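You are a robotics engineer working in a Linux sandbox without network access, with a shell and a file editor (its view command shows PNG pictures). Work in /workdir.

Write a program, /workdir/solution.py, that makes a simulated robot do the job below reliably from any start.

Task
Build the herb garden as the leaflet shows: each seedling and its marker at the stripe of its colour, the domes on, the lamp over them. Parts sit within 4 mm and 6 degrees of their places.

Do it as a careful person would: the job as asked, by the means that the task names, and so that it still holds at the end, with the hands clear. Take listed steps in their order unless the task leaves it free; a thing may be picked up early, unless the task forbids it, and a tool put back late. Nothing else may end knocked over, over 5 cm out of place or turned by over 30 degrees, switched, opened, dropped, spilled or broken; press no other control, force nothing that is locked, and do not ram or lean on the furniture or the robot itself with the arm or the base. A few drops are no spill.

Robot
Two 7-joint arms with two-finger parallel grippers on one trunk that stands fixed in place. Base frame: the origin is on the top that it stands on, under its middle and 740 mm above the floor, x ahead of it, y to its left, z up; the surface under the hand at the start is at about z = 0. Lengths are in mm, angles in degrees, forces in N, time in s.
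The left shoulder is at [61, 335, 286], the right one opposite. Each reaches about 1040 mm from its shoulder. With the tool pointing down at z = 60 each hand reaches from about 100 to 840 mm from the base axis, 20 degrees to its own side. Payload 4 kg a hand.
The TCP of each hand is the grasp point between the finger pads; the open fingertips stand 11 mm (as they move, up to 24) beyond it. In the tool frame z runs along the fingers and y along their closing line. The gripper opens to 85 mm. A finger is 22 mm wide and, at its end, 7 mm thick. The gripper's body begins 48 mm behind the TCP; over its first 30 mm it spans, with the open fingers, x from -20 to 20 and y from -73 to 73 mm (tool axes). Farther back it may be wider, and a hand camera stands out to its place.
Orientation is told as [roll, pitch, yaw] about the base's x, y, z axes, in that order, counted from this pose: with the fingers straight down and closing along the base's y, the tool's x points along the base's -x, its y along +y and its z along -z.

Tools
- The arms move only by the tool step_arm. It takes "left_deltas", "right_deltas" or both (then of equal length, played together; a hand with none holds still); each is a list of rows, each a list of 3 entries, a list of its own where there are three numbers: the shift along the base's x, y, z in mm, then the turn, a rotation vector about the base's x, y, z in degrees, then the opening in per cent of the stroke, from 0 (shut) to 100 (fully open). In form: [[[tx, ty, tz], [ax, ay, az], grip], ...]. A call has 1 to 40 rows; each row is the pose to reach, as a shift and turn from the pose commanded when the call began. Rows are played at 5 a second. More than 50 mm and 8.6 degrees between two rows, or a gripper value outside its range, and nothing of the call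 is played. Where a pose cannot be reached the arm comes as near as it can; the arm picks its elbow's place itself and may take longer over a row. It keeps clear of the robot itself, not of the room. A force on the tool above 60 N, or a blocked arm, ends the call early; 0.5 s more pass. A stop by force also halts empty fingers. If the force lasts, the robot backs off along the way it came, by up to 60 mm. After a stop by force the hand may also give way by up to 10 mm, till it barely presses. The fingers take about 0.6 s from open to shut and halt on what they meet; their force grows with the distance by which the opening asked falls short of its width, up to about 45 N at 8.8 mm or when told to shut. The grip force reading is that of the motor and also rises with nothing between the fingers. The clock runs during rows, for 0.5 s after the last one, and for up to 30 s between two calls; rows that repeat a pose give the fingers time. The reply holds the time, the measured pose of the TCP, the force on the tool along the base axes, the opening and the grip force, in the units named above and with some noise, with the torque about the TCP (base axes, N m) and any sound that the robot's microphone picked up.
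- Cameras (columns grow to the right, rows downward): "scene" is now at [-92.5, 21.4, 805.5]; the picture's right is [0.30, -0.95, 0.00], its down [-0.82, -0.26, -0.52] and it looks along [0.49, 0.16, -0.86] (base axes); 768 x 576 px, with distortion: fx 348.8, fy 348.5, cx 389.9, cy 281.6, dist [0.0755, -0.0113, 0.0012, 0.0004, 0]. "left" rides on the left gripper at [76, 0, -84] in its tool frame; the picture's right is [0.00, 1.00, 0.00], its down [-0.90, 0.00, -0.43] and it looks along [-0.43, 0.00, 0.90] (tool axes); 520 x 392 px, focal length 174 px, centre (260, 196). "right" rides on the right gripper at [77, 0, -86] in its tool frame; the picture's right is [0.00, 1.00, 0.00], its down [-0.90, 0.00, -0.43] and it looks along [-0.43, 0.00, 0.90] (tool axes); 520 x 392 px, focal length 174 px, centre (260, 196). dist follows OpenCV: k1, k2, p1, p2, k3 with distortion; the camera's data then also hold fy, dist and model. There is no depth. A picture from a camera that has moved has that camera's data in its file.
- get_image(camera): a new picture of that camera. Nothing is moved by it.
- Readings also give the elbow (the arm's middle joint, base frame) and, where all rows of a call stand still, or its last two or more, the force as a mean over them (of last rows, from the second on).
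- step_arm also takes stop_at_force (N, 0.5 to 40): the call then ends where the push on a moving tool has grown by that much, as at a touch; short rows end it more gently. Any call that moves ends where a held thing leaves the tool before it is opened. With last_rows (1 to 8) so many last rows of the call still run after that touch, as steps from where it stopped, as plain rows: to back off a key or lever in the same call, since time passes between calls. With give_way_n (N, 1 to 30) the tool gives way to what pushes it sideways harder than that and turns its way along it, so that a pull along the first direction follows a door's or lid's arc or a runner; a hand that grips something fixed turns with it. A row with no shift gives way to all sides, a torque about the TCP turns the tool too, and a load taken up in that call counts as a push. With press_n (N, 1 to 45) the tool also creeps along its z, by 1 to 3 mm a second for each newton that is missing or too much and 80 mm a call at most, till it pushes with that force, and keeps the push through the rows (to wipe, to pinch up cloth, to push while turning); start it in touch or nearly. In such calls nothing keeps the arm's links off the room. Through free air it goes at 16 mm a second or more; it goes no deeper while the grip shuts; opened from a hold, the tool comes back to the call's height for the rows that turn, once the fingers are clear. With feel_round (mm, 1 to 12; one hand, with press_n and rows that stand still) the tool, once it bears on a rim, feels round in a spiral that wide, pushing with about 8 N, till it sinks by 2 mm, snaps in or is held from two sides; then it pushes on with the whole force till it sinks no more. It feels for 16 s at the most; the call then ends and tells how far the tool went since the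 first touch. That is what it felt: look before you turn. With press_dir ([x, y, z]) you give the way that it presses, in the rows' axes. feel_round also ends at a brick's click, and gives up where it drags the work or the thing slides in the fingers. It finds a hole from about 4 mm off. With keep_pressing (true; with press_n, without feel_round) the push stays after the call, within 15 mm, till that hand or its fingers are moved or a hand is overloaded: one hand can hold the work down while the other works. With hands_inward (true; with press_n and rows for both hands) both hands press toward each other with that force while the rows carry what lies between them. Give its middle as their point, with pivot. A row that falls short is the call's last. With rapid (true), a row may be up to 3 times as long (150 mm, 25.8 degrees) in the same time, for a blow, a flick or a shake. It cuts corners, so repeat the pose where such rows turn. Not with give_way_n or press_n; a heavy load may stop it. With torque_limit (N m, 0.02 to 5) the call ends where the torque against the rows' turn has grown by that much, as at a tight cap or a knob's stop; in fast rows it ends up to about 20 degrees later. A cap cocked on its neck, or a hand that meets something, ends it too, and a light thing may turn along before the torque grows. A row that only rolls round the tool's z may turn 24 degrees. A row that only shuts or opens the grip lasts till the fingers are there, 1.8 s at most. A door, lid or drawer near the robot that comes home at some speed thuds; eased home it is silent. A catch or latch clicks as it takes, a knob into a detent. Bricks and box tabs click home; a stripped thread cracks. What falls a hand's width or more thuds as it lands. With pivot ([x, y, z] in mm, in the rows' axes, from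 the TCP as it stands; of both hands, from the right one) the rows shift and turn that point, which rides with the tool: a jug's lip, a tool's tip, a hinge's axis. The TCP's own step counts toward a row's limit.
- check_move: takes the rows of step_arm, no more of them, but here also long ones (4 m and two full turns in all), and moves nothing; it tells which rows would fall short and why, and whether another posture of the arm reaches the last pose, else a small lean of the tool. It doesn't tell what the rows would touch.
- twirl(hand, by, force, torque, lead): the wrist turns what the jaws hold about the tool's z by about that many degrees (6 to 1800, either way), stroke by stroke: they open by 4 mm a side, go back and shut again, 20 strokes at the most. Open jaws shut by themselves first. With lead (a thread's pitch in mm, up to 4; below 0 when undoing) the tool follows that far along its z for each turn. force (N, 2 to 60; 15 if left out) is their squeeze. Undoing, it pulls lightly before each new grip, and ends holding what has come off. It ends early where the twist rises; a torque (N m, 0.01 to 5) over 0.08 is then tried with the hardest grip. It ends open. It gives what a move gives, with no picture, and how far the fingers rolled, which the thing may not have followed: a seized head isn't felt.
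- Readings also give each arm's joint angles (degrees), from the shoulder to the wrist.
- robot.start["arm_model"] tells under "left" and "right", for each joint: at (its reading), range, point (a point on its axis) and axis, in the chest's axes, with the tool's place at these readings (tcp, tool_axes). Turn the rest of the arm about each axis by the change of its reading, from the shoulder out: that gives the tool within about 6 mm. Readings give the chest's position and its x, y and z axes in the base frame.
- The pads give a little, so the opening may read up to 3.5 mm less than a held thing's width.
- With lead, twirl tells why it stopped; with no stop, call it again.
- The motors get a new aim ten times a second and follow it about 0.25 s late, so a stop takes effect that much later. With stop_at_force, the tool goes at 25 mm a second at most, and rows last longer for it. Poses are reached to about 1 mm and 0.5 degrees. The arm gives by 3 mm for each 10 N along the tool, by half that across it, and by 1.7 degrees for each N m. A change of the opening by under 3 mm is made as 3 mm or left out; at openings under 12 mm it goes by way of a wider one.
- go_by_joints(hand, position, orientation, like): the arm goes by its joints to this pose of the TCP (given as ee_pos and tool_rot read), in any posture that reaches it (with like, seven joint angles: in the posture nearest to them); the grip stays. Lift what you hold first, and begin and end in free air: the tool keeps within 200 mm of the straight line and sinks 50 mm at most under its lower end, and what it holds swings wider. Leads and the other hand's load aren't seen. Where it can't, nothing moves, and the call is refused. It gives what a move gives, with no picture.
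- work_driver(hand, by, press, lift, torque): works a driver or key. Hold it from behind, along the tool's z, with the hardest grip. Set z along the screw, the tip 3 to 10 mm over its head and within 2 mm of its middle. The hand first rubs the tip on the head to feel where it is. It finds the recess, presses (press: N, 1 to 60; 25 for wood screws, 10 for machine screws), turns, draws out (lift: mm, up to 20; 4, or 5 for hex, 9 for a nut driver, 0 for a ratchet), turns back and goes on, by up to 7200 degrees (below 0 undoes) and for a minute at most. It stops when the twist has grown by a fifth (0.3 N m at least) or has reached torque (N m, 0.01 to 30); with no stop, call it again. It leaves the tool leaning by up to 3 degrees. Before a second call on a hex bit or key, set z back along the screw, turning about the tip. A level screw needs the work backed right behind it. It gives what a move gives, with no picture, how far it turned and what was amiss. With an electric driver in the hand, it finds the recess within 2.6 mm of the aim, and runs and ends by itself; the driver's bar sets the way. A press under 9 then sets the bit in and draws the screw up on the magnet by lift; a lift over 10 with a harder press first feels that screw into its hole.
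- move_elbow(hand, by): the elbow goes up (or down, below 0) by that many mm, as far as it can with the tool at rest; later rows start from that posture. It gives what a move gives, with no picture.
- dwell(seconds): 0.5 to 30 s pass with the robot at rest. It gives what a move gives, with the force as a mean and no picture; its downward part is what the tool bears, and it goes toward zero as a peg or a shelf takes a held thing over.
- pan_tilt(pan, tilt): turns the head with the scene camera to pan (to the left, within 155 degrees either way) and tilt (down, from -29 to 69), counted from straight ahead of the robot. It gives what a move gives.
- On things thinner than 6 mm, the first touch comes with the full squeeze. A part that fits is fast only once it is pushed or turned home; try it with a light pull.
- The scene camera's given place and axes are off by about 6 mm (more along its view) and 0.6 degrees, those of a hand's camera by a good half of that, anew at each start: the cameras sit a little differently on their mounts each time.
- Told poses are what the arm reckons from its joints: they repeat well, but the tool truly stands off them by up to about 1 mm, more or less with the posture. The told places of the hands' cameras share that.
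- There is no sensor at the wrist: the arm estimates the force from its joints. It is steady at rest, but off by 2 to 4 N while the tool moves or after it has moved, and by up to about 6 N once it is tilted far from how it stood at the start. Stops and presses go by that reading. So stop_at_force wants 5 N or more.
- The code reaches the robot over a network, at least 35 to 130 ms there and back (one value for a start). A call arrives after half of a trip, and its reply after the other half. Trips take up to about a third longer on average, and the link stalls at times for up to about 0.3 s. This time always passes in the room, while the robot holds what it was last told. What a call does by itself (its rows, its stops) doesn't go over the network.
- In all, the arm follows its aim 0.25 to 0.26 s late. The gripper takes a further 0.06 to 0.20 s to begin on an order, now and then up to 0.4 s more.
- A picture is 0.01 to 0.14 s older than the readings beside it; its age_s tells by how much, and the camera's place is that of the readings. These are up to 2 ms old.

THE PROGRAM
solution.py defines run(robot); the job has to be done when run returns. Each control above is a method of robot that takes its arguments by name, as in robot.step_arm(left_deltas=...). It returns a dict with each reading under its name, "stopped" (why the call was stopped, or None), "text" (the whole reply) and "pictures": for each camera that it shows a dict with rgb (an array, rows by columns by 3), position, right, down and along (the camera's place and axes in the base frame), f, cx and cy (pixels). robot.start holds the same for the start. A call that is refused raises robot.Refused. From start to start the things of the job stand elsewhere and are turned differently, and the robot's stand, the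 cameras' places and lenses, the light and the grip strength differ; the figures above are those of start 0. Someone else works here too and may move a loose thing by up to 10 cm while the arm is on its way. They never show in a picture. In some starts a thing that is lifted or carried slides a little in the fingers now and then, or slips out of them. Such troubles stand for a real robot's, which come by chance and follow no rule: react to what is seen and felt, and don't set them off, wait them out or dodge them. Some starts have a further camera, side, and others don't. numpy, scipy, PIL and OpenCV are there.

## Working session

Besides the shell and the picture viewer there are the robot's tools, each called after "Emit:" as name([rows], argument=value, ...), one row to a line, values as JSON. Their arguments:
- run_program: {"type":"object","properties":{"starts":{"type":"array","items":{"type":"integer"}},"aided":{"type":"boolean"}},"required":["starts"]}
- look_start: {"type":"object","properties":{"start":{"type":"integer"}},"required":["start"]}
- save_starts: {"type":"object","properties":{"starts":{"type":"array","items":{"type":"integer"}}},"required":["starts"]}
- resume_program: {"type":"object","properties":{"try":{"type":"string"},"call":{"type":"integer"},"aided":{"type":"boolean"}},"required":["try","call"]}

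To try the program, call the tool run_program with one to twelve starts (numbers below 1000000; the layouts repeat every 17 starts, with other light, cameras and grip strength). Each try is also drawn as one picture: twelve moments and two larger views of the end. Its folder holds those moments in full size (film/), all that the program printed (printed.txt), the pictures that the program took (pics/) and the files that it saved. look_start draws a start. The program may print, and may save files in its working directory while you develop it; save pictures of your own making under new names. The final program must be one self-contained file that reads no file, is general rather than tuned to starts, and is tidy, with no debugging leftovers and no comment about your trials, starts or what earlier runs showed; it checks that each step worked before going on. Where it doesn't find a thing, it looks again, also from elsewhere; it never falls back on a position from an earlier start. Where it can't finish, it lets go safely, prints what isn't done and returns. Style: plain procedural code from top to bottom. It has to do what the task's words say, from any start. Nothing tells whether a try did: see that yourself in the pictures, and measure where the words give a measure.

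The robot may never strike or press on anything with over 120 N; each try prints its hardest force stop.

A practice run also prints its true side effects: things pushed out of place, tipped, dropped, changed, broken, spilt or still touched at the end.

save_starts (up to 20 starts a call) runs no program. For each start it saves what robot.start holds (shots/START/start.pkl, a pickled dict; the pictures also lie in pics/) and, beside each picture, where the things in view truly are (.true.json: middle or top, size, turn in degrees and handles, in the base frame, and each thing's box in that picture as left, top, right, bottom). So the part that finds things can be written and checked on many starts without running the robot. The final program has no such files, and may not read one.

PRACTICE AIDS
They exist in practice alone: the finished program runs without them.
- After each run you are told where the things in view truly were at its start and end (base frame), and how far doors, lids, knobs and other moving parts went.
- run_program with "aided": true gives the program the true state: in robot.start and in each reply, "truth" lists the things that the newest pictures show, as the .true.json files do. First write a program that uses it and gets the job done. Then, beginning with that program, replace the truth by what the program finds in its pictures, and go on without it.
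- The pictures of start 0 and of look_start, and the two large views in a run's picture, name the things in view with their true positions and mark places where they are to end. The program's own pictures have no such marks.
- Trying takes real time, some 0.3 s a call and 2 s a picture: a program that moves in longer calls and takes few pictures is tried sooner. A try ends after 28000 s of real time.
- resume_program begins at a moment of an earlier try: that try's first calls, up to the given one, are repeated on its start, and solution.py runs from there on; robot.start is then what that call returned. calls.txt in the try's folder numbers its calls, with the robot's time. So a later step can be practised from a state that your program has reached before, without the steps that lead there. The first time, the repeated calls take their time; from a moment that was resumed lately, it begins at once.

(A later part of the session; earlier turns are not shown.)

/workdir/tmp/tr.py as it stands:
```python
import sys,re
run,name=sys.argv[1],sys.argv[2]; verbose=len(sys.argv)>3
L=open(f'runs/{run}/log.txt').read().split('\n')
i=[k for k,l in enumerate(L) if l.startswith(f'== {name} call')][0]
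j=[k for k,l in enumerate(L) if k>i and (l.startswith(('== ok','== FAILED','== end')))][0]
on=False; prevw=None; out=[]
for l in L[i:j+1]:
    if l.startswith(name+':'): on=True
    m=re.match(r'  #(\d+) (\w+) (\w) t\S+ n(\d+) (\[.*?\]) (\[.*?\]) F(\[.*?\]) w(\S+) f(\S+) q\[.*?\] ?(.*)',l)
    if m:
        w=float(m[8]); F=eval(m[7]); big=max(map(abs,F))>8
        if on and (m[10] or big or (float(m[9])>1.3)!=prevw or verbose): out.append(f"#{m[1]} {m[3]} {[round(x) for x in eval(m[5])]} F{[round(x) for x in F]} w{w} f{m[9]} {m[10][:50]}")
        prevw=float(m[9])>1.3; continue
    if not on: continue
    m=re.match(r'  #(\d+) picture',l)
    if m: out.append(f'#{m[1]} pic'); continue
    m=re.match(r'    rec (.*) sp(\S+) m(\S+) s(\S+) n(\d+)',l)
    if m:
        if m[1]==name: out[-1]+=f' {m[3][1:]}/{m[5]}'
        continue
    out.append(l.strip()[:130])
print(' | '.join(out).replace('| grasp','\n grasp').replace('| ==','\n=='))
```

Emit:
run_program(starts=[136,138,141,143,145,147,150,151], aided=true)

```text
start 136: the program ran to its end; ended at 1107 s after 614 calls; force stops 0; side effects: none; picture: runs/027_start136/film.png
truly, at the start (base frame, mm): herb garden tank middle [329.0, 195.0, 31.0], turned -85.0 degrees; water level float middle [375.0, 372.0, 37.0], turned 75.0 degrees; planting deck middle [162.0, 507.0, 11.0], turned 168.0 degrees; wick pot middle [335.0, -16.0, 26.0], turned -165.0 degrees; basil seedling middle [281.0, -123.0, 40.0], turned -97.0 degrees; basil marker middle [475.0, 458.0, 33.0], turned -99.0 degrees; seedling dome middle [500.0, 11.0, 30.0], turned 72.0 degrees; wick pot middle [154.0, -2.0, 26.0], turned -74.0 degrees; thyme seedling middle [372.0, -147.0, 40.0], turned -106.0 degrees; thyme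 marker middle [490.0, 561.0, 33.0], turned -99.0 degrees; seedling dome middle [464.0, -124.0, 30.0], turned 57.0 degrees; wick pot middle [310.0, -288.0, 26.0], turned 147.0 degrees; chives seedling middle [405.0, -19.0, 40.0], turned 175.0 degrees; chives marker middle [482.0, 510.0, 33.0], turned -99.0 degrees; seedling dome middle [575.0, -164.0, 30.0], turned 86.0 degrees; lamp post middle [498.0, 611.0, 101.0], turned -99.0 degrees
truly, at the end (base frame, mm): herb garden tank middle [329.0, 195.0, 31.0], turned -85.0 degrees; water level float middle [364.0, 80.0, 45.0], turned 30.0 degrees; planting deck middle [316.0, 195.0, 63.0], turned -85.0 degrees; wick pot middle [336.0, 116.0, 46.0], turned -138.0 degrees; basil seedling middle [321.0, 275.0, 64.0], turned -38.0 degrees; basil marker middle [267.0, 271.0, 61.0], turned 96.0 degrees; seedling dome middle [329.0, 195.0, 91.0], turned 81.0 degrees; wick pot middle [329.0, 196.0, 46.0], turned -26.0 degrees; thyme seedling middle [329.0, 195.0, 64.0], turned -74.0 degrees; thyme marker middle [275.0, 190.0, 61.0], turned -84.0 degrees; seedling dome middle [321.0, 276.0, 91.0], turned 102.0 degrees; wick pot middle [320.0, 276.0, 46.0], turned 100.0 degrees; chives seedling middle [336.0, 116.0, 64.0], turned -179.0 degrees; chives marker middle [282.0, 110.0, 61.0], turned 95.0 degrees; seedling dome middle [336.0, 115.0, 91.0], turned 115.0 degrees; lamp post middle [389.0, 201.0, 115.0], turned -175.0 degrees
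basil marker: it has slipped out of the fingers
basil marker: it has slipped out of the fingers
thyme marker: it has slipped out of the fingers
chives marker: it has slipped out of the fingers
dome 3: it has slipped out of the fingers
post: it has slipped out of the fingers
lamp: it has slipped out of the fingers
The herb garden is built.
== end t 1107 wall 1924

start 138: the program ran to its end; ended at 1993 s after 1168 calls; force stops 0; side effects: none; picture: runs/027_start138/film.png
truly, at the start (base frame, mm): herb garden tank middle [190.0, 157.0, 31.0], turned 169.0 degrees; water level float middle [313.0, 22.0, 37.0], turned -166.0 degrees; planting deck middle [144.0, 460.0, 11.0], turned 6.0 degrees; wick pot middle [202.0, -428.0, 26.0], turned -103.0 degrees; basil seedling middle [353.0, -194.0, 40.0], turned -103.0 degrees; basil marker middle [494.0, 345.0, 33.0], turned -118.0 degrees; seedling dome middle [365.0, -100.0, 30.0], turned -72.0 degrees; wick pot middle [216.0, -86.0, 26.0], turned 147.0 degrees; thyme seedling middle [194.0, -211.0, 40.0], turned -118.0 degrees; thyme marker middle [543.0, 436.0, 33.0], turned -118.0 degrees; seedling dome middle [551.0, -216.0, 30.0], turned -108.0 degrees; wick pot middle [516.0, -415.0, 26.0], turned 127.0 degrees; chives seedling middle [119.0, -2.0, 40.0], turned 159.0 degrees; chives marker middle [518.0, 390.0, 33.0], turned -118.0 degrees; seedling dome middle [425.0, -313.0, 30.0], turned 169.0 degrees; lamp post middle [567.0, 480.0, 101.0], turned -118.0 degrees
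truly, at the end (base frame, mm): herb garden tank middle [190.0, 158.0, 31.0], turned 169.0 degrees; planting deck middle [193.0, 171.0, 63.0], turned 169.0 degrees; wick pot middle [112.0, 175.0, 46.0], turned -121.0 degrees; basil seedling middle [269.0, 144.0, 64.0], turned -60.0 degrees; basil marker middle [279.0, 197.0, 61.0], turned -11.0 degrees; seedling dome middle [268.0, 143.0, 91.0], turned -59.0 degrees; thyme seedling middle [189.0, 161.0, 64.0], turned 167.0 degrees; thyme marker middle [202.0, 212.0, 61.0], turned 169.0 degrees; seedling dome middle [190.0, 159.0, 91.0], turned -101.0 degrees; wick pot middle [190.0, 160.0, 46.0], turned -163.0 degrees; chives seedling middle [111.0, 174.0, 64.0], turned -88.0 degrees; chives marker middle [123.0, 227.0, 61.0], turned -11.0 degrees; seedling dome middle [112.0, 175.0, 91.0], turned -109.0 degrees; lamp post middle [178.0, 99.0, 115.0], turned -101.0 degrees; grow lamp head middle [185.0, 133.0, 200.0], turned 169.0 degrees
deck: the tank is not where it was
pot 1: it has slipped out of the fingers
chives seedling: it has slipped out of the fingers
basil marker: it has slipped out of the fingers
basil marker: it has slipped out of the fingers
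thyme marker: it has slipped out of the fingers
thyme marker: no hand can take it to its place
chives marker: it has slipped out of the fingers
chives marker: it is no longer where it was
dome 2: it has slipped out of the fingers
dome 2: it does not sit in the fingers as it should
dome 2: it does not go into its place
dome 2: its place cannot be reached with this hold
post: it has slipped out of the fingers
lamp: it has slipped out of the fingers
lamp: it does not go into its place
lamp: it does not go into its place
The herb garden is built.
== end t 1992 wall 3441

start 141: the program ran to its end; ended at 1058 s after 592 calls; force stops 0; side effects: none; picture: runs/027_start141/film.png
truly, at the start (base frame, mm): herb garden tank middle [237.0, -30.0, 31.0], turned -82.0 degrees; water level float middle [-13.0, 177.0, 37.0], turned -41.0 degrees; planting deck middle [198.0, 281.0, 11.0], turned -92.0 degrees; wick pot middle [360.0, -471.0, 26.0], turned -127.0 degrees; basil seedling middle [211.0, -227.0, 40.0], turned -107.0 degrees; basil marker middle [313.0, 238.0, 33.0], turned -94.0 degrees; seedling dome middle [356.0, -232.0, 30.0], turned 110.0 degrees; wick pot middle [23.0, -427.0, 26.0], turned 83.0 degrees; thyme seedling middle [259.0, -378.0, 40.0], turned 79.0 degrees; thyme marker middle [321.0, 342.0, 33.0], turned -94.0 degrees; seedling dome middle [348.0, -330.0, 30.0], turned -95.0 degrees; wick pot middle [50.0, -204.0, 26.0], turned -77.0 degrees; chives seedling middle [231.0, -310.0, 40.0], turned -53.0 degrees; chives marker middle [317.0, 290.0, 33.0], turned -94.0 degrees; seedling dome middle [472.0, -373.0, 30.0], turned 19.0 degrees; lamp post middle [324.0, 392.0, 101.0], turned -94.0 degrees
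truly, at the end (base frame, mm): herb garden tank middle [237.0, -30.0, 31.0], turned -82.0 degrees; water level float middle [277.0, -143.0, 45.0], turned -85.0 degrees; planting deck middle [224.0, -31.0, 63.0], turned -82.0 degrees; wick pot middle [224.0, 50.0, 46.0], turned -35.0 degrees; basil seedling middle [223.0, 50.0, 64.0], turned 55.0 degrees; basil marker middle [170.0, 43.0, 61.0], turned -82.0 degrees; seedling dome middle [224.0, 51.0, 91.0], turned 163.0 degrees; wick pot middle [247.0, -109.0, 46.0], turned 117.0 degrees; thyme seedling middle [235.0, -30.0, 64.0], turned 126.0 degrees; thyme marker middle [181.0, -38.0, 61.0], turned 98.0 degrees; seedling dome middle [248.0, -108.0, 91.0], turned -55.0 degrees; wick pot middle [236.0, -30.0, 46.0], turned -116.0 degrees; chives seedling middle [247.0, -109.0, 64.0], turned -46.0 degrees; chives marker middle [193.0, -117.0, 61.0], turned -82.0 degrees; seedling dome middle [236.0, -30.0, 91.0], turned 86.0 degrees; lamp post middle [296.0, -22.0, 115.0], turned -172.0 degrees
deck: it is not between the fingers
pot 2: it has slipped out of the fingers
basil seedling: it has slipped out of the fingers
basil marker: it has slipped out of the fingers
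thyme marker: it has slipped out of the fingers
chives marker: it has slipped out of the fingers
The herb garden is built.
== end t 1058 wall 1845

start 143: the program ran to its end; ended at 1081 s after 609 calls; force stops 0; side effects: none; picture: runs/027_start143/film.png
truly, at the start (base frame, mm): herb garden tank middle [251.0, 202.0, 31.0], turned 64.0 degrees; water level float middle [654.0, 472.0, 37.0], turned 0.0 degrees; planting deck middle [206.0, 550.0, 11.0], turned 60.0 degrees; wick pot middle [144.0, -8.0, 26.0], turned 79.0 degrees; basil seedling middle [349.0, -119.0, 40.0], turned 116.0 degrees; basil marker middle [469.0, 461.0, 33.0], turned -94.0 degrees; seedling dome middle [483.0, -26.0, 30.0], turned -70.0 degrees; wick pot middle [115.0, -182.0, 26.0], turned -54.0 degrees; thyme seedling middle [312.0, -239.0, 40.0], turned 41.0 degrees; thyme marker middle [477.0, 565.0, 33.0], turned -94.0 degrees; seedling dome middle [442.0, -117.0, 30.0], turned -109.0 degrees; wick pot middle [213.0, -115.0, 26.0], turned 75.0 degrees; chives seedling middle [358.0, -30.0, 40.0], turned -106.0 degrees; chives marker middle [473.0, 513.0, 33.0], turned -94.0 degrees; seedling dome middle [548.0, -183.0, 30.0], turned 33.0 degrees; lamp post middle [481.0, 615.0, 101.0], turned -94.0 degrees
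truly, at the end (base frame, mm): herb garden tank middle [251.0, 201.0, 31.0], turned 64.0 degrees; water level float middle [282.0, 318.0, 45.0], turned -119.0 degrees; planting deck middle [261.0, 195.0, 63.0], turned 64.0 degrees; wick pot middle [251.0, 201.0, 46.0], turned 108.0 degrees; basil seedling middle [217.0, 128.0, 64.0], turned 153.0 degrees; basil marker middle [264.0, 103.0, 61.0], turned 64.0 degrees; seedling dome middle [286.0, 273.0, 91.0], turned -39.0 degrees; thyme seedling middle [252.0, 201.0, 64.0], turned 14.0 degrees; thyme marker middle [299.0, 177.0, 61.0], turned 64.0 degrees; seedling dome middle [216.0, 128.0, 91.0], turned -60.0 degrees; wick pot middle [215.0, 128.0, 46.0], turned 44.0 degrees; chives seedling middle [286.0, 272.0, 64.0], turned -79.0 degrees; chives marker middle [334.0, 247.0, 61.0], turned 64.0 degrees; seedling dome middle [251.0, 201.0, 91.0], turned 89.0 degrees; lamp post middle [197.0, 227.0, 115.0], turned -116.0 degrees; grow lamp head middle [228.0, 212.0, 200.0], turned 64.0 degrees
deck: it has slipped out of the fingers
basil marker: it has slipped out of the fingers
thyme marker: it has slipped out of the fingers
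thyme marker: its place cannot be reached with this hold
chives marker: it has slipped out of the fingers
post: it has slipped out of the fingers
The herb garden is built.
== end t 1080 wall 1844

start 145: the program ran to its end; ended at 1034 s after 579 calls; force stops 1, the hardest at 60 N; side effects: none; picture: runs/027_start145/film.png
truly, at the start (base frame, mm): herb garden tank middle [311.0, -183.0, 31.0], turned -95.0 degrees; water level float middle [558.0, 4.0, 37.0], turned -108.0 degrees; planting deck middle [232.0, 143.0, 11.0], turned 47.0 degrees; wick pot middle [201.0, -395.0, 26.0], turned 159.0 degrees; basil seedling middle [323.0, -514.0, 40.0], turned 120.0 degrees; basil marker middle [453.0, 44.0, 33.0], turned -89.0 degrees; seedling dome middle [522.0, -368.0, 30.0], turned 110.0 degrees; wick pot middle [576.0, -578.0, 26.0], turned -180.0 degrees; thyme seedling middle [347.0, -586.0, 40.0], turned -99.0 degrees; thyme marker middle [452.0, 148.0, 33.0], turned -89.0 degrees; seedling dome middle [443.0, -527.0, 30.0], turned -32.0 degrees; wick pot middle [170.0, -496.0, 26.0], turned 118.0 degrees; chives seedling middle [348.0, -382.0, 40.0], turned -111.0 degrees; chives marker middle [452.0, 96.0, 33.0], turned -89.0 degrees; seedling dome middle [484.0, -647.0, 30.0], turned 85.0 degrees; lamp post middle [451.0, 198.0, 101.0], turned -89.0 degrees
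truly, at the end (base frame, mm): herb garden tank middle [311.0, -182.0, 31.0], turned -95.0 degrees; water level float middle [323.0, -302.0, 45.0], turned -135.0 degrees; planting deck middle [299.0, -180.0, 63.0], turned -95.0 degrees; wick pot middle [310.0, -182.0, 46.0], turned -141.0 degrees; basil seedling middle [318.0, -102.0, 64.0], turned -167.0 degrees; basil marker middle [264.0, -97.0, 61.0], turned 85.0 degrees; seedling dome middle [311.0, -182.0, 91.0], turned 147.0 degrees; wick pot middle [318.0, -101.0, 46.0], turned -95.0 degrees; thyme seedling middle [310.0, -181.0, 64.0], turned -141.0 degrees; thyme marker middle [257.0, -176.0, 61.0], turned 85.0 degrees; seedling dome middle [318.0, -101.0, 91.0], turned 41.0 degrees; wick pot middle [304.0, -261.0, 46.0], turned 169.0 degrees; chives seedling middle [303.0, -261.0, 64.0], turned -87.0 degrees; chives marker middle [249.0, -256.0, 61.0], turned -95.0 degrees; seedling dome middle [304.0, -261.0, 91.0], turned -150.0 degrees; lamp post middle [371.0, -187.0, 115.0], turned -95.0 degrees
thyme seedling: it has slipped out of the fingers
basil marker: it has slipped out of the fingers
thyme marker: it has slipped out of the fingers
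chives marker: it has slipped out of the fingers
The herb garden is built.
== end t 1034 wall 1777

start 147: the program ran to its end; ended at 1234 s after 688 calls; force stops 0; side effects: none; picture: runs/027_start147/film.png
truly, at the start (base frame, mm): herb garden tank middle [223.0, 226.0, 31.0], turned -95.0 degrees; water level float middle [441.0, 357.0, 37.0], turned -112.0 degrees; planting deck middle [103.0, 483.0, 11.0], turned 176.0 degrees; wick pot middle [95.0, 6.0, 26.0], turned -21.0 degrees; basil seedling middle [266.0, -82.0, 40.0], turned 1.0 degrees; basil marker middle [392.0, 499.0, 33.0], turned -89.0 degrees; seedling dome middle [478.0, 14.0, 30.0], turned -6.0 degrees; wick pot middle [60.0, -131.0, 26.0], turned -111.0 degrees; thyme seedling middle [298.0, -272.0, 40.0], turned 135.0 degrees; thyme marker middle [390.0, 603.0, 33.0], turned -89.0 degrees; seedling dome middle [358.0, -153.0, 30.0], turned 42.0 degrees; wick pot middle [180.0, -146.0, 26.0], turned 135.0 degrees; chives seedling middle [387.0, -37.0, 40.0], turned 117.0 degrees; chives marker middle [391.0, 551.0, 33.0], turned -89.0 degrees; seedling dome middle [470.0, -153.0, 30.0], turned -26.0 degrees; lamp post middle [390.0, 653.0, 101.0], turned -89.0 degrees
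truly, at the end (base frame, mm): herb garden tank middle [222.0, 226.0, 31.0], turned -96.0 degrees; water level float middle [234.0, 106.0, 45.0], turned -52.0 degrees; planting deck middle [209.0, 227.0, 63.0], turned -96.0 degrees; wick pot middle [221.0, 226.0, 46.0], turned -56.0 degrees; basil seedling middle [231.0, 305.0, 64.0], turned 12.0 degrees; basil marker middle [175.0, 310.0, 61.0], turned 85.0 degrees; seedling dome middle [214.0, 147.0, 91.0], turned 26.0 degrees; wick pot middle [213.0, 147.0, 46.0], turned -128.0 degrees; thyme seedling middle [221.0, 227.0, 64.0], turned 94.0 degrees; thyme marker middle [167.0, 231.0, 61.0], turned 84.0 degrees; seedling dome middle [231.0, 304.0, 91.0], turned 54.0 degrees; wick pot middle [230.0, 305.0, 46.0], turned 120.0 degrees; chives seedling middle [214.0, 146.0, 64.0], turned 171.0 degrees; chives marker middle [160.0, 151.0, 61.0], turned 84.0 degrees; seedling dome middle [221.0, 227.0, 91.0], turned 24.0 degrees; lamp post middle [282.0, 221.0, 115.0], turned 174.0 degrees
float: it has slipped out of the fingers
chives seedling: it has slipped out of the fingers
basil marker: it has slipped out of the fingers
thyme marker: it has slipped out of the fingers
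thyme marker: its place cannot be reached with this hold
chives marker: it has slipped out of the fingers
dome 1: it has slipped out of the fingers
lamp: it has slipped out of the fingers
The herb garden is built.
== end t 1234 wall 2212

start 150: the program ran to its end; ended at 795 s after 480 calls; force stops 0; side effects: none; picture: runs/027_start150/film.png
truly, at the start (base frame, mm): herb garden tank middle [291.0, -133.0, 31.0], turned -89.0 degrees; water level float middle [86.0, 178.0, 37.0], turned -119.0 degrees; planting deck middle [263.0, 180.0, 11.0], turned -89.0 degrees; wick pot middle [99.0, -41.0, 26.0], turned 24.0 degrees; basil seedling middle [237.0, -380.0, 40.0], turned -12.0 degrees; basil marker middle [405.0, 168.0, 33.0], turned -105.0 degrees; seedling dome middle [424.0, -274.0, 30.0], turned 106.0 degrees; wick pot middle [627.0, -463.0, 26.0], turned -158.0 degrees; thyme seedling middle [308.0, -419.0, 40.0], turned -145.0 degrees; thyme marker middle [432.0, 268.0, 33.0], turned -105.0 degrees; seedling dome middle [456.0, -376.0, 30.0], turned -83.0 degrees; wick pot middle [78.0, -185.0, 26.0], turned -78.0 degrees; chives seedling middle [320.0, -347.0, 40.0], turned 131.0 degrees; chives marker middle [418.0, 218.0, 33.0], turned -105.0 degrees; seedling dome middle [372.0, -562.0, 30.0], turned 39.0 degrees; lamp post middle [445.0, 317.0, 101.0], turned -105.0 degrees
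truly, at the end (base frame, mm): herb garden tank middle [291.0, -133.0, 31.0], turned -89.0 degrees; water level float middle [316.0, -251.0, 45.0], turned -177.0 degrees; planting deck middle [279.0, -132.0, 63.0], turned -89.0 degrees; wick pot middle [292.0, -211.0, 46.0], turned -4.0 degrees; basil seedling middle [290.0, -52.0, 64.0], turned 49.0 degrees; basil marker middle [236.0, -53.0, 61.0], turned -89.0 degrees; seedling dome middle [291.0, -52.0, 91.0], turned 152.0 degrees; wick pot middle [292.0, -132.0, 46.0], turned -158.0 degrees; thyme seedling middle [291.0, -132.0, 64.0], turned -86.0 degrees; thyme marker middle [350.0, 1.0, 25.0], turned -95.0 degrees; seedling dome middle [291.0, -131.0, 91.0], turned -42.0 degrees; wick pot middle [290.0, -52.0, 46.0], turned -43.0 degrees; chives seedling middle [292.0, -212.0, 64.0], turned 160.0 degrees; chives marker middle [238.0, -212.0, 61.0], turned 91.0 degrees; seedling dome middle [292.0, -212.0, 91.0], turned 113.0 degrees; lamp post middle [352.0, -132.0, 115.0], turned -179.0 degrees
basil marker: it has slipped out of the fingers
thyme marker: it has slipped out of the fingers
thyme marker: no hand can take it to its place
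thyme marker: no hand can take it to its place
thyme marker: no hand can take it to its place
chives marker: it has slipped out of the fingers
post: it has slipped out of the fingers
The herb garden is built.
== end t 795 wall 1436

start 151: the program ran to its end; ended at 1189 s after 639 calls; force stops 0; side effects: none; picture: runs/027_start151/film.png
truly, at the start (base frame, mm): herb garden tank middle [308.0, 84.0, 31.0], turned -93.0 degrees; water level float middle [556.0, 310.0, 37.0], turned -122.0 degrees; planting deck middle [204.0, 404.0, 11.0], turned 82.0 degrees; wick pot middle [165.0, -383.0, 26.0], turned 33.0 degrees; basil seedling middle [243.0, -223.0, 40.0], turned 17.0 degrees; basil marker middle [402.0, 332.0, 33.0], turned -105.0 degrees; seedling dome middle [513.0, -76.0, 30.0], turned -69.0 degrees; wick pot middle [96.0, -16.0, 26.0], turned 171.0 degrees; thyme seedling middle [337.0, -270.0, 40.0], turned 137.0 degrees; thyme marker middle [428.0, 433.0, 33.0], turned -105.0 degrees; seedling dome middle [353.0, -154.0, 30.0], turned 38.0 degrees; wick pot middle [351.0, -371.0, 26.0], turned 161.0 degrees; chives seedling middle [433.0, -54.0, 40.0], turned -85.0 degrees; chives marker middle [415.0, 382.0, 33.0], turned -105.0 degrees; seedling dome middle [481.0, -276.0, 30.0], turned -14.0 degrees; lamp post middle [440.0, 481.0, 101.0], turned -105.0 degrees
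truly, at the end (base frame, mm): herb garden tank middle [308.0, 84.0, 31.0], turned -93.0 degrees; water level float middle [327.0, -35.0, 45.0], turned -167.0 degrees; planting deck middle [297.0, 86.0, 63.0], turned -93.0 degrees; wick pot middle [309.0, 84.0, 46.0], turned 11.0 degrees; basil seedling middle [312.0, 165.0, 64.0], turned -139.0 degrees; basil marker middle [259.0, 167.0, 61.0], turned -93.0 degrees; seedling dome middle [309.0, 83.0, 91.0], turned -90.0 degrees; wick pot middle [305.0, 5.0, 46.0], turned 136.0 degrees; thyme seedling middle [311.0, 83.0, 64.0], turned 166.0 degrees; thyme marker middle [504.0, 38.0, 5.0], turned 8.0 degrees; seedling dome middle [313.0, 165.0, 91.0], turned 68.0 degrees; wick pot middle [313.0, 165.0, 46.0], turned -128.0 degrees; chives seedling middle [306.0, 5.0, 64.0], turned -55.0 degrees; chives marker middle [251.0, 8.0, 61.0], turned 87.0 degrees; seedling dome middle [305.0, 4.0, 91.0], turned 36.0 degrees; lamp post middle [393.0, 361.0, 37.0], turned -13.0 degrees
deck: it has slipped out of the fingers
basil seedling: it has slipped out of the fingers
chives seedling: it has slipped out of the fingers
thyme marker: it has slipped out of the fingers
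thyme marker: no hand can take it to its place
thyme marker: the fingers did not get hold of it
thyme marker: the other hand did not get hold of it
thyme marker: it has slipped out of the fingers
chives marker: it has slipped out of the fingers
post: it has slipped out of the fingers
post: it is not between the fingers
post: it is no longer where it was
post: the post is nowhere to be seen
The herb garden is not finished: not done: post, lamp
== end t 1189 wall 1944
```

```bash
cd /workdir; python3 tmp/tr.py 027_start150 "thyme marker"; echo; python3 tmp/tr.py 027_start151 "thyme marker"; echo; python3 tmp/tr.py 027_start151 "post"; echo; grep -n "stopped" runs/027_start145/log.txt | grep -v "changed by as much" | cut -c1-300
```

```text
thyme marker: it has slipped out of the fingers | #273 l [326, -40, 239] F[0, -2, 3] w0.0 f16.9  | #274 l [323, -58, 227] F[1, 0, 2] w84.8 f0.0  | #275 pic .00/0 .40/43 .40/41 .40/39 .40/43 | #278 pic | pin thyme marker m0.82 [350.0, 2.0, -0.0] tilt 0 flat 
== found thyme marker #278 lost False on None at [350.0, 2.0, 25.0] tilt 0 true [([350.0, 1.0, 25.0], 0, -95.0)] | thyme marker: no hand can take it to its place | #281 pic .35/53 .30/49 .40/49 .40/35 .00/0 | #284 pic | pin thyme marker m0.47 [349.0, -8.0, 51.0] tilt 159 free | #286 pic .40/19 .40/44 .40/48 .40/39 .40/49 | #289 pic | pin thyme marker m0.82 [350.0, 2.0, -0.0] tilt 0 flat 
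== found thyme marker #289 lost False on None at [350.0, 2.0, 25.0] tilt 0 true [([350.0, 1.0, 25.0], 0, -95.0)] | thyme marker: no hand can take it to its place | #292 pic .39/53 .37/49 .40/49 .40/34 .00/0 | #295 pic | pin thyme marker m0.37 [332.0, -34.0, 16.0] tilt 90 flat | #297 pic .38/20 .40/45 .39/47 .40/39 .36/50 | #300 pic | pin thyme marker m0.82 [350.0, 2.0, -0.0] tilt 0 flat 
== found thyme marker #300 lost False on None at [350.0, 2.0, 25.0] tilt 0 true [([350.0, 1.0, 25.0], 0, -95.0)] | thyme marker: no hand can take it to its place 
== FAILED thyme marker

thyme marker: it has slipped out of the fingers | #337 l [284, 103, 239] F[-1, -1, 0] w0.0 f27.4  | #338 l [280, 85, 228] F[0, 0, 2] w85.1 f0.2  | #339 pic .00/0 .40/27 .40/34 .40/29 .36/47 | #342 pic | pin thyme marker m0.71 [325.0, 140.0, 65.0] tilt 94 free 
== found thyme marker #342 lost False on None at [336.0, 117.0, 63.0] tilt 94 true [([336.0, 117.0, 68.0], 86, -156.0)] 
 grasp thyme marker no pinch | thyme marker: no hand can take it to its place | #345 pic .40/55 .40/52 .40/37 .40/38 .36/31 | #348 pic | pin thyme marker m0.72 [326.0, 139.0, 67.0] tilt 84 free 
== found thyme marker #348 lost False on None at [336.0, 117.0, 69.0] tilt 84 true [([336.0, 117.0, 68.0], 86, -156.0)] 
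 grasp thyme marker PINCH c109 right [52, 618, 91, 21, 15, 14] at [-4, 21, 40] w44+16 6.2s | #356 pic .70/70 .73/70 .72/70 .70/70 | #359 pic .61/78 .62/73 | #361 r [346, 110, 96] F[-1, 3, 8] w0.0 f23.6  | #363 r [346, 110, 96] F[0, 1, 0] w60.5 f0.0  | thyme marker: the fingers did not get hold of it | #366 pic .00/0 .34/40 .40/47 .42/23 .40/44 | #369 pic | pin thyme marker m0.72 [331.0, 140.0, 64.0] tilt 82 free 
== found thyme marker #369 lost False on None at [339.0, 116.0, 67.0] tilt 82 true [([339.0, 117.0, 68.0], 82, -165.0)] 
 grasp thyme marker PINCH c109 right [52, 443, 90, 12, -15, 5] at [-5, 20, 42] w44+16 6.4s | #374 pic .79/78 .77/78 .78/78 .78/78 | #377 pic .70/80 .76/80 | #379 r [343, 104, 91] F[1, 0, 3] w44.0 f34.0  | #381 pic | held thyme marker [0.79, 0.82, 0.82] d[0.5, 0.4, -0.4, 0.0, 0.1, 0.0] 
 grasp thyme marker MEET c40 at [420, -90, 250] leans 34 28 own 45 q [-43, 51, -87] [-30, 67, -9] w4+8 0.3s | #385 pic | held thyme marker [0.69, 0.65, 0.77] d[0.4, 0.8, -1.1, -0.0, -0.2, -0.0] | #386 l [432, 290, 340] F[-2, 0, 1] w12.1 f0.1  | #389 pic .85/66 | #390 l [430, -51, 287] F[-2, 1, 2] w12.1 f0.1 stopped in row 2 (right hand): the held thing left | #391 l [426, -62, 266] F[-2, 6, 9] w11.7 f0.2  | #392 pic .40/69 | #393 l [426, -67, 254] F[0, 8, 14] w14.1 f0.7  | #394 l [428, -63, 252] F[2, 14, 12] w0.0 f27.8  | #395 l [428, -63, 252] F[2, 14, 12] w0.0 f27.7  | #396 l [426, -67, 252] F[1, 9, 12] w14.7 f2.8  | #397 l [436, -32, 328] F[-3, 1, 1] w12.1 f0.2  | thyme marker: the other hand did not get hold of it | #398 r [420, -91, 311] F[0, 0, -1] w0.0 f26.9  | thyme marker: it has slipped out of the fingers 
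== FAILED thyme marker

post: it has slipped out of the fingers | #556 pic .08/40 .05/16 | #559 pic | pin post m0.20 [788.0, 598.0, 7.0] tilt 90 flat | #561 pic .18/35 .00/0 | #564 pic | pin post m0.42 [343.0, 273.0, 7.0] tilt 90 flat | #566 pic .07/36 .00/12 | #569 pic | pin post m0.27 [788.0, 622.0, 7.0] tilt 90 flat | #572 pic .05/19 .00/0 | #575 pic | pin post m0.23 [787.0, 597.0, 7.0] tilt 90 flat | #580 pic .00/0 .09/52 | #585 pic | pin post m0.49 [305.0, 264.0, -80.0] tilt 31 free | #587 pic .00/0 .13/51 | #590 pic | pin post m0.65 [355.0, 279.0, 61.0] tilt 135 free 
== found post #590 lost False on None at [373.0, 344.0, -5.0] tilt 135 true [([393.0, 361.0, 37.0], 90, -13.0)] 
 grasp post PINCH c84 left [-21, 339, 57, 84, -15, 10] at [0, 15, 21] w14+16 3.8s | #594 pic .31/31 .88/27 | #597 pic .29/32 .28/35 .40/49 .40/48 .63/33 .59/32 .50/36 .53/38 | post: it is not between the fingers 
 grasp post PINCH c130 left [-32, 343, 57, 94, -30, 11] at [0, 12, 18] w14+16 2.5s | #600 pic .22/28 .80/24 | #603 pic .36/37 .45/41 .47/42 .46/42 .53/37 .51/38 .42/62 .40/61 | post: it is no longer where it was | #606 pic .00/14 .00/7 | #609 pic | pin post m0.45 [351.0, 280.0, 47.0] tilt 96 free | #611 pic .12/42 .11/43 | #614 pic | pin post m0.17 [778.0, 638.0, 7.0] tilt 90 flat | #619 pic .00/0 .06/52 | #622 pic .09/52 .00/0 | #625 pic | pin post m0.50 [373.0, 324.0, 81.0] tilt 152 free | #627 pic .11/28 .00/8 | #630 pic | pin post m0.48 [410.0, 439.0, -19.0] tilt 65 free | #632 pic .04/36 .00/0 | #635 pic | pin post m0.34 [788.0, 605.0, 7.0] tilt 90 flat 
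== found post #635 lost True on None at [786.0, 501.0, 7.0] tilt 90 true [([393.0, 361.0, 37.0], 90, -13.0)] | post: the post is nowhere to be seen 
== FAILED post

683:  #414 step l t754 n10 [177.5, -59.9, 30.4] [0.8, -0.1, 179.4] F[-1.9, -0.7, 0.9] w0.0 f0.1 q[59, 40, -20, 114, 26, 29, -96] stopped in row 7 (left hand): the force on the tool passed its limit at 60 N (the readings are from after the 
823:  #498 step r t904 n2 [522.0, -367.6, 41.3] [0.3, 0.0, 62.1] F[1.2, -0.9, -0.7] w54.4 f2.4 q[20, 46, 39, 103, -40, 46, -78] stopped in row 2 (right hand): the held thing left the tool; the commanded pose is now the measured one
```

```bash
cd /workdir && grep -h -A7 "DRAG" runs/027_start*/log.txt | grep -v "rec \|picture" | grep -E "DRAG|stopped|== found" | cut -c1-150 | head -50; for r in runs/027_start*; do grep -E "DRAG|== found" $r/log.txt | grep -B1 -A1 DRAG | cut -c1-170; done | head -70
```

```text
    grasp basil marker DRAG left [26, 289, 32, 4, 15, 0] by [55.0, 0.0, 0.0] lean 15 0.2s
  #276 step l t500 n13 [250.7, 416.2, 31.8] [-0.2, -15.0, -149.8] F[0.5, 0.7, 2.6] w0.0 f25.3 q[-14, 33, 16, 136, -19, 28, 17] stopped in row 13 (left
    grasp basil marker DRAG left [18, 312, 32, -3, 15, 0] by [55.0, 0.0, 0.0] lean 15 0.1s
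  #286 step l t524 n13 [279.5, 407.6, 31.8] [-0.1, -15.0, -165.1] F[0.7, 0.5, 2.5] w0.0 f23.0 q[-5, 34, 18, 132, -16, 31, 21] stopped in row 12 (left 
    grasp chives marker DRAG left [5, 423, 57, -5, 0, 0] by [-55.0, 0.0, 0.0] lean 0 0.1s
  #408 step l t749 n13 [481.8, 367.5, 57.9] [-0.1, 0.0, 179.9] F[1.0, 0.3, 1.0] w0.0 f20.7 q[3, 36, 12, 110, -12, 35, 16] stopped in row 13 (left hand
    grasp chives seedling DRAG right [80, 375, 62, -80, 0, 0] by [39.0, -39.0, 0.0] lean 0 0.2s
  #305 step r t554 n13 [127.2, 38.9, 60.3] [-0.1, 0.2, 180.0] F[-0.1, 0.9, 0.1] w0.0 f31.0 q[69, 33, -15, 119, 16, 30, -95] stopped in row 13 (right h
    grasp chives seedling DRAG right [80, 376, 62, -80, 0, 0] by [39.0, -39.0, 0.0] lean 0 0.2s
  #316 step r t577 n13 [127.6, 39.6, 60.2] [0.0, 0.1, -179.8] F[-1.8, 0.1, 1.3] w0.0 f28.0 q[71, 32, -12, 119, 12, 30, -92] stopped in row 13 (right h
    grasp thyme marker DRAG left [7, 299, 31, 23, 37, 0] by [51.0, 21.0, 0.0] lean 37 0.3s
    grasp thyme marker DRAG right [78, 611, 30, -3, 0, 0] by [51.0, 21.0, 0.0] lean 0 0.2s
  #479 step r t882 n13 [189.2, 267.5, 30.7] [0.0, 0.0, -105.2] F[1.4, -2.5, 0.0] w0.0 f30.8 q[64, 61, -30, 67, 31, 60, -22] stopped in row 13 (right h
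    grasp chives marker DRAG left [-1, 303, 33, 1, 37, 0] by [55.0, 0.0, 0.0] lean 37 0.3s
  #550 step l t1013 n13 [176.4, 327.8, 32.2] [-0.2, -37.1, -179.9] F[-0.9, -0.6, -0.4] w0.0 f30.6 q[4, 43, 5, 134, -5, 40, 5] stopped in row 13 (left 
    grasp post DRAG left [-31, 461, 56, 31, 0, 0] by [-55.0, 0.0, 0.0] lean 0 0.2s
  #914 step l t1652 n13 [456.6, 94.1, 59.6] [0.1, 0.1, -179.9] F[0.0, 0.8, 0.9] w0.0 f29.0 q[21, 40, -15, 102, 15, 40, -44] stopped in row 12 (left ha
    grasp chives marker DRAG left [-13, 350, 30, 13, 0, 0] by [-21.0, -51.0, 0.0] lean 0 0.2s
  #441 step l t812 n13 [402.0, 254.2, 30.6] [0.1, 0.0, -180.0] F[-2.5, -1.5, -0.7] w0.0 f17.7 q[7, 35, -7, 124, 10, 21, -23] stopped in row 12 (left h
    grasp basil marker DRAG left [6, 424, 30, -6, 0, 0] by [-55.0, 0.0, 0.0] lean 0 0.1s
  #276 step l t494 n13 [481.6, 377.2, 33.6] [0.1, 0.2, 179.8] F[0.0, -1.1, 0.6] w0.0 f34.5 q[6, 40, 19, 111, -23, 33, 28] stopped in row 11 (left hand
    grasp basil marker DRAG left [-50, 428, 29, 50, 0, 0] by [21.0, 51.0, 0.0] lean 0 0.2s
  #289 step l t517 n13 [335.7, 3.3, 30.3] [0.0, -0.1, -179.9] F[-1.9, -0.8, 0.5] w0.0 f19.5 q[61, 40, 16, 110, -20, 32, -31] stopped in row 13 (left h
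    grasp chives marker DRAG left [-75, 426, 30, 75, 0, 0] by [21.0, 51.0, 0.0] lean 0 0.2s
  #413 step l t752 n13 [168.3, -81.4, 29.7] [-0.2, 0.0, 179.9] F[-2.5, -0.5, 1.4] w0.0 f19.2 q[61, 42, -20, 110, 25, 33, -98] stopped in row 13 (left 
  #414 step l t754 n10 [177.5, -59.9, 30.4] [0.8, -0.1, 179.4] F[-1.9, -0.7, 0.9] w0.0 f0.1 q[59, 40, -20, 114, 26, 29, -96] stopped in row 7 (left ha
    grasp float DRAG left [-23, 312, 50, 23, 0, 0] by [39.0, -39.0, 0.0] lean 0 0.2s
  #83 step l t207 n13 [347.6, 208.6, 50.3] [0.0, 0.3, 179.9] F[-1.2, -0.1, 0.2] w0.0 f15.8 q[22, 29, -1, 131, 2, 20, -24] stopped in row 13 (left hand
    grasp thyme marker DRAG left [22, 436, 30, -22, 0, 0] by [0.0, 55.0, 0.0] lean 0 0.3s
  #384 step l t692 n13 [465.1, 490.9, 30.1] [-0.1, -0.2, -179.9] F[-1.5, 0.4, 0.9] w0.0 f18.2 q[-15, 40, 10, 108, -12, 32, 32] stopped in row 13 (left
    grasp thyme marker DRAG left [21, 435, 30, -21, 0, 0] by [0.0, 55.0, 0.0] lean 0 0.2s
  #395 step l t720 n13 [463.7, 489.1, 30.2] [0.0, -0.1, -179.9] F[-0.6, -0.2, 1.0] w0.0 f16.1 q[-20, 40, 2, 109, -2, 31, 24] stopped in row 13 (left h
    grasp chives marker DRAG left [3, 328, 32, -3, 15, 0] by [51.0, 21.0, 0.0] lean 15 0.2s
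  #480 step l t871 n13 [307.8, 346.6, 32.1] [-0.1, -14.8, 180.0] F[0.6, 0.8, 0.3] w0.0 f16.8 q[11, 35, 19, 130, -17, 33, 22] stopped in row 13 (left h
    grasp chives marker DRAG None 0.7s
== found basil marker #269 lost False on None at [256.0, 406.0, 5.0] tilt 96 true [([255.0, 405.0, 5.0], 97, -137.0)]
    grasp basil marker DRAG left [26, 289, 32, 4, 15, 0] by [55.0, 0.0, 0.0] lean 15 0.2s
== found basil marker #283 lost False on None at [281.0, 396.0, 5.0] tilt 97 true [([280.0, 396.0, 5.0], 97, -160.0)]
    grasp basil marker DRAG left [18, 312, 32, -3, 15, 0] by [55.0, 0.0, 0.0] lean 15 0.1s
== found basil marker #293 lost False on None at [304.0, 394.0, 5.0] tilt 96 true [([304.0, 394.0, 5.0], 97, -170.0)]
--
== found chives marker #405 lost False on None at [483.0, 379.0, 17.0] tilt 90 true [([482.0, 379.0, 17.0], 90, 86.0)]
    grasp chives marker DRAG left [5, 423, 57, -5, 0, 0] by [-55.0, 0.0, 0.0] lean 0 0.1s
== found chives marker #415 lost False on None at [473.0, 380.0, 5.0] tilt 97 true [([473.0, 379.0, 5.0], 97, -7.0)]
== found chives seedling #301 lost False on None at [128.0, 44.0, 19.0] tilt 90 true [([128.0, 44.0, 19.0], 90, 171.0)]
    grasp chives seedling DRAG right [80, 375, 62, -80, 0, 0] by [39.0, -39.0, 0.0] lean 0 0.2s
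== found chives seedling #312 lost False on None at [129.0, 45.0, 19.0] tilt 90 true [([129.0, 45.0, 19.0], 90, 168.0)]
    grasp chives seedling DRAG right [80, 376, 62, -80, 0, 0] by [39.0, -39.0, 0.0] lean 0 0.2s
== found chives seedling #323 lost False on None at [141.0, 43.0, 20.0] tilt 90 true [([141.0, 43.0, 19.0], 90, 166.0)]
--
== found thyme marker #450 lost False on None at [177.0, 262.0, 4.0] tilt 97 true [([177.0, 261.0, 5.0], 97, -60.0)]
    grasp thyme marker DRAG left [7, 299, 31, 23, 37, 0] by [51.0, 21.0, 0.0] lean 37 0.3s
== found thyme marker #470 lost False on None at [198.0, 205.0, 39.0] tilt 14 true [([178.0, 261.0, 5.0], 97, -60.0)]
== found thyme marker #476 lost False on None at [178.0, 261.0, 5.0] tilt 96 true [([178.0, 261.0, 5.0], 97, -60.0)]
    grasp thyme marker DRAG right [78, 611, 30, -3, 0, 0] by [51.0, 21.0, 0.0] lean 0 0.2s
== found thyme marker #486 lost False on None at [176.0, 261.0, 4.0] tilt 97 true [([176.0, 260.0, 5.0], 97, -60.0)]
== found chives marker #547 lost False on None at [179.0, 329.0, 6.0] tilt 97 true [([178.0, 328.0, 5.0], 97, 101.0)]
    grasp chives marker DRAG left [-1, 303, 33, 1, 37, 0] by [55.0, 0.0, 0.0] lean 37 0.3s
== found chives marker #556 lost False on None at [230.0, 331.0, 5.0] tilt 97 true [([230.0, 330.0, 5.0], 97, 98.0)]
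--
== found post #908 lost False on None at [456.0, 94.0, 25.0] tilt 79 true [([456.0, 93.0, 26.0], 101, -180.0)]
    grasp post DRAG left [-31, 461, 56, 31, 0, 0] by [-55.0, 0.0, 0.0] lean 0 0.2s
== found post #922 lost False on None at [420.0, 98.0, 24.0] tilt 100 true [([421.0, 96.0, 22.0], 99, -179.0)]
== found chives marker #438 lost False on None at [408.0, 264.0, 5.0] tilt 97 true [([408.0, 264.0, 5.0], 97, 149.0)]
    grasp chives marker DRAG left [-13, 350, 30, 13, 0, 0] by [-21.0, -51.0, 0.0] lean 0 0.2s
== found chives marker #448 lost False on None at [407.0, 264.0, 5.0] tilt 97 true [([408.0, 264.0, 5.0], 97, 149.0)]
== found basil marker #273 lost False on None at [492.0, 383.0, 5.0] tilt 96 true [([492.0, 382.0, 5.0], 97, -61.0)]
    grasp basil marker DRAG left [6, 424, 30, -6, 0, 0] by [-55.0, 0.0, 0.0] lean 0 0.1s
== found basil marker #283 lost False on None at [491.0, 383.0, 5.0] tilt 97 true [([491.0, 382.0, 5.0], 97, -61.0)]
== found basil marker #282 lost False on None at [344.0, 11.0, 4.0] tilt 97 true [([345.0, 11.0, 5.0], 97, -47.0)]
    grasp basil marker DRAG left [-50, 428, 29, 50, 0, 0] by [21.0, 51.0, 0.0] lean 0 0.2s
== found basil marker #296 lost False on None at [368.0, 61.0, 4.0] tilt 97 true [([368.0, 60.0, 5.0], 97, -47.0)]
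--
== found chives marker #407 lost False on None at [171.0, -70.0, 5.0] tilt 97 true [([171.0, -70.0, 5.0], 97, 169.0)]
    grasp chives marker DRAG left [-75, 426, 30, 75, 0, 0] by [21.0, 51.0, 0.0] lean 0 0.2s
== found chives marker #420 lost False on None at [182.0, -49.0, 5.0] tilt 96 true [([181.0, -49.0, 5.0], 97, 177.0)]
== found float #80 lost False on None at [322.0, 195.0, 9.0] tilt 99 true [([323.0, 194.0, 9.0], 99, -47.0)]
    grasp float DRAG left [-23, 312, 50, 23, 0, 0] by [39.0, -39.0, 0.0] lean 0 0.2s
== found float #90 lost False on None at [337.0, 189.0, 12.0] tilt 90 true [([338.0, 188.0, 13.0], 90, 110.0)]
--
== found thyme marker #381 lost False on None at [460.0, 480.0, 5.0] tilt 97 true [([461.0, 480.0, 5.0], 97, 154.0)]
    grasp thyme marker DRAG left [22, 436, 30, -22, 0, 0] by [0.0, 55.0, 0.0] lean 0 0.3s
== found thyme marker #391 lost False on None at [459.0, 478.0, 6.0] tilt 96 true [([461.0, 478.0, 5.0], 97, 153.0)]
    grasp thyme marker DRAG left [21, 435, 30, -21, 0, 0] by [0.0, 55.0, 0.0] lean 0 0.2s
== found thyme marker #402 lost False on None at [458.0, 476.0, 5.0] tilt 96 true [([460.0, 476.0, 5.0], 97, 155.0)]
== found chives marker #477 lost False on None at [314.0, 340.0, 5.0] tilt 97 true [([315.0, 339.0, 5.0], 97, -125.0)]
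    grasp chives marker DRAG left [3, 328, 32, -3, 15, 0] by [51.0, 21.0, 0.0] lean 15 0.2s
== found chives marker #487 lost False on None at [341.0, 343.0, 5.0] tilt 97 true [([342.0, 343.0, 5.0], 97, -133.0)]
== found chives marker #318 lost False on None at [372.0, -37.0, 5.0] tilt 97 true [([372.0, -38.0, 5.0], 97, -92.0)]
    grasp chives marker DRAG None 0.7s
== found post #432 lost False on rack at [444.0, 317.0, 101.0] tilt 0 true [([445.0, 317.0, 101.0], 0, -103.0)]
```

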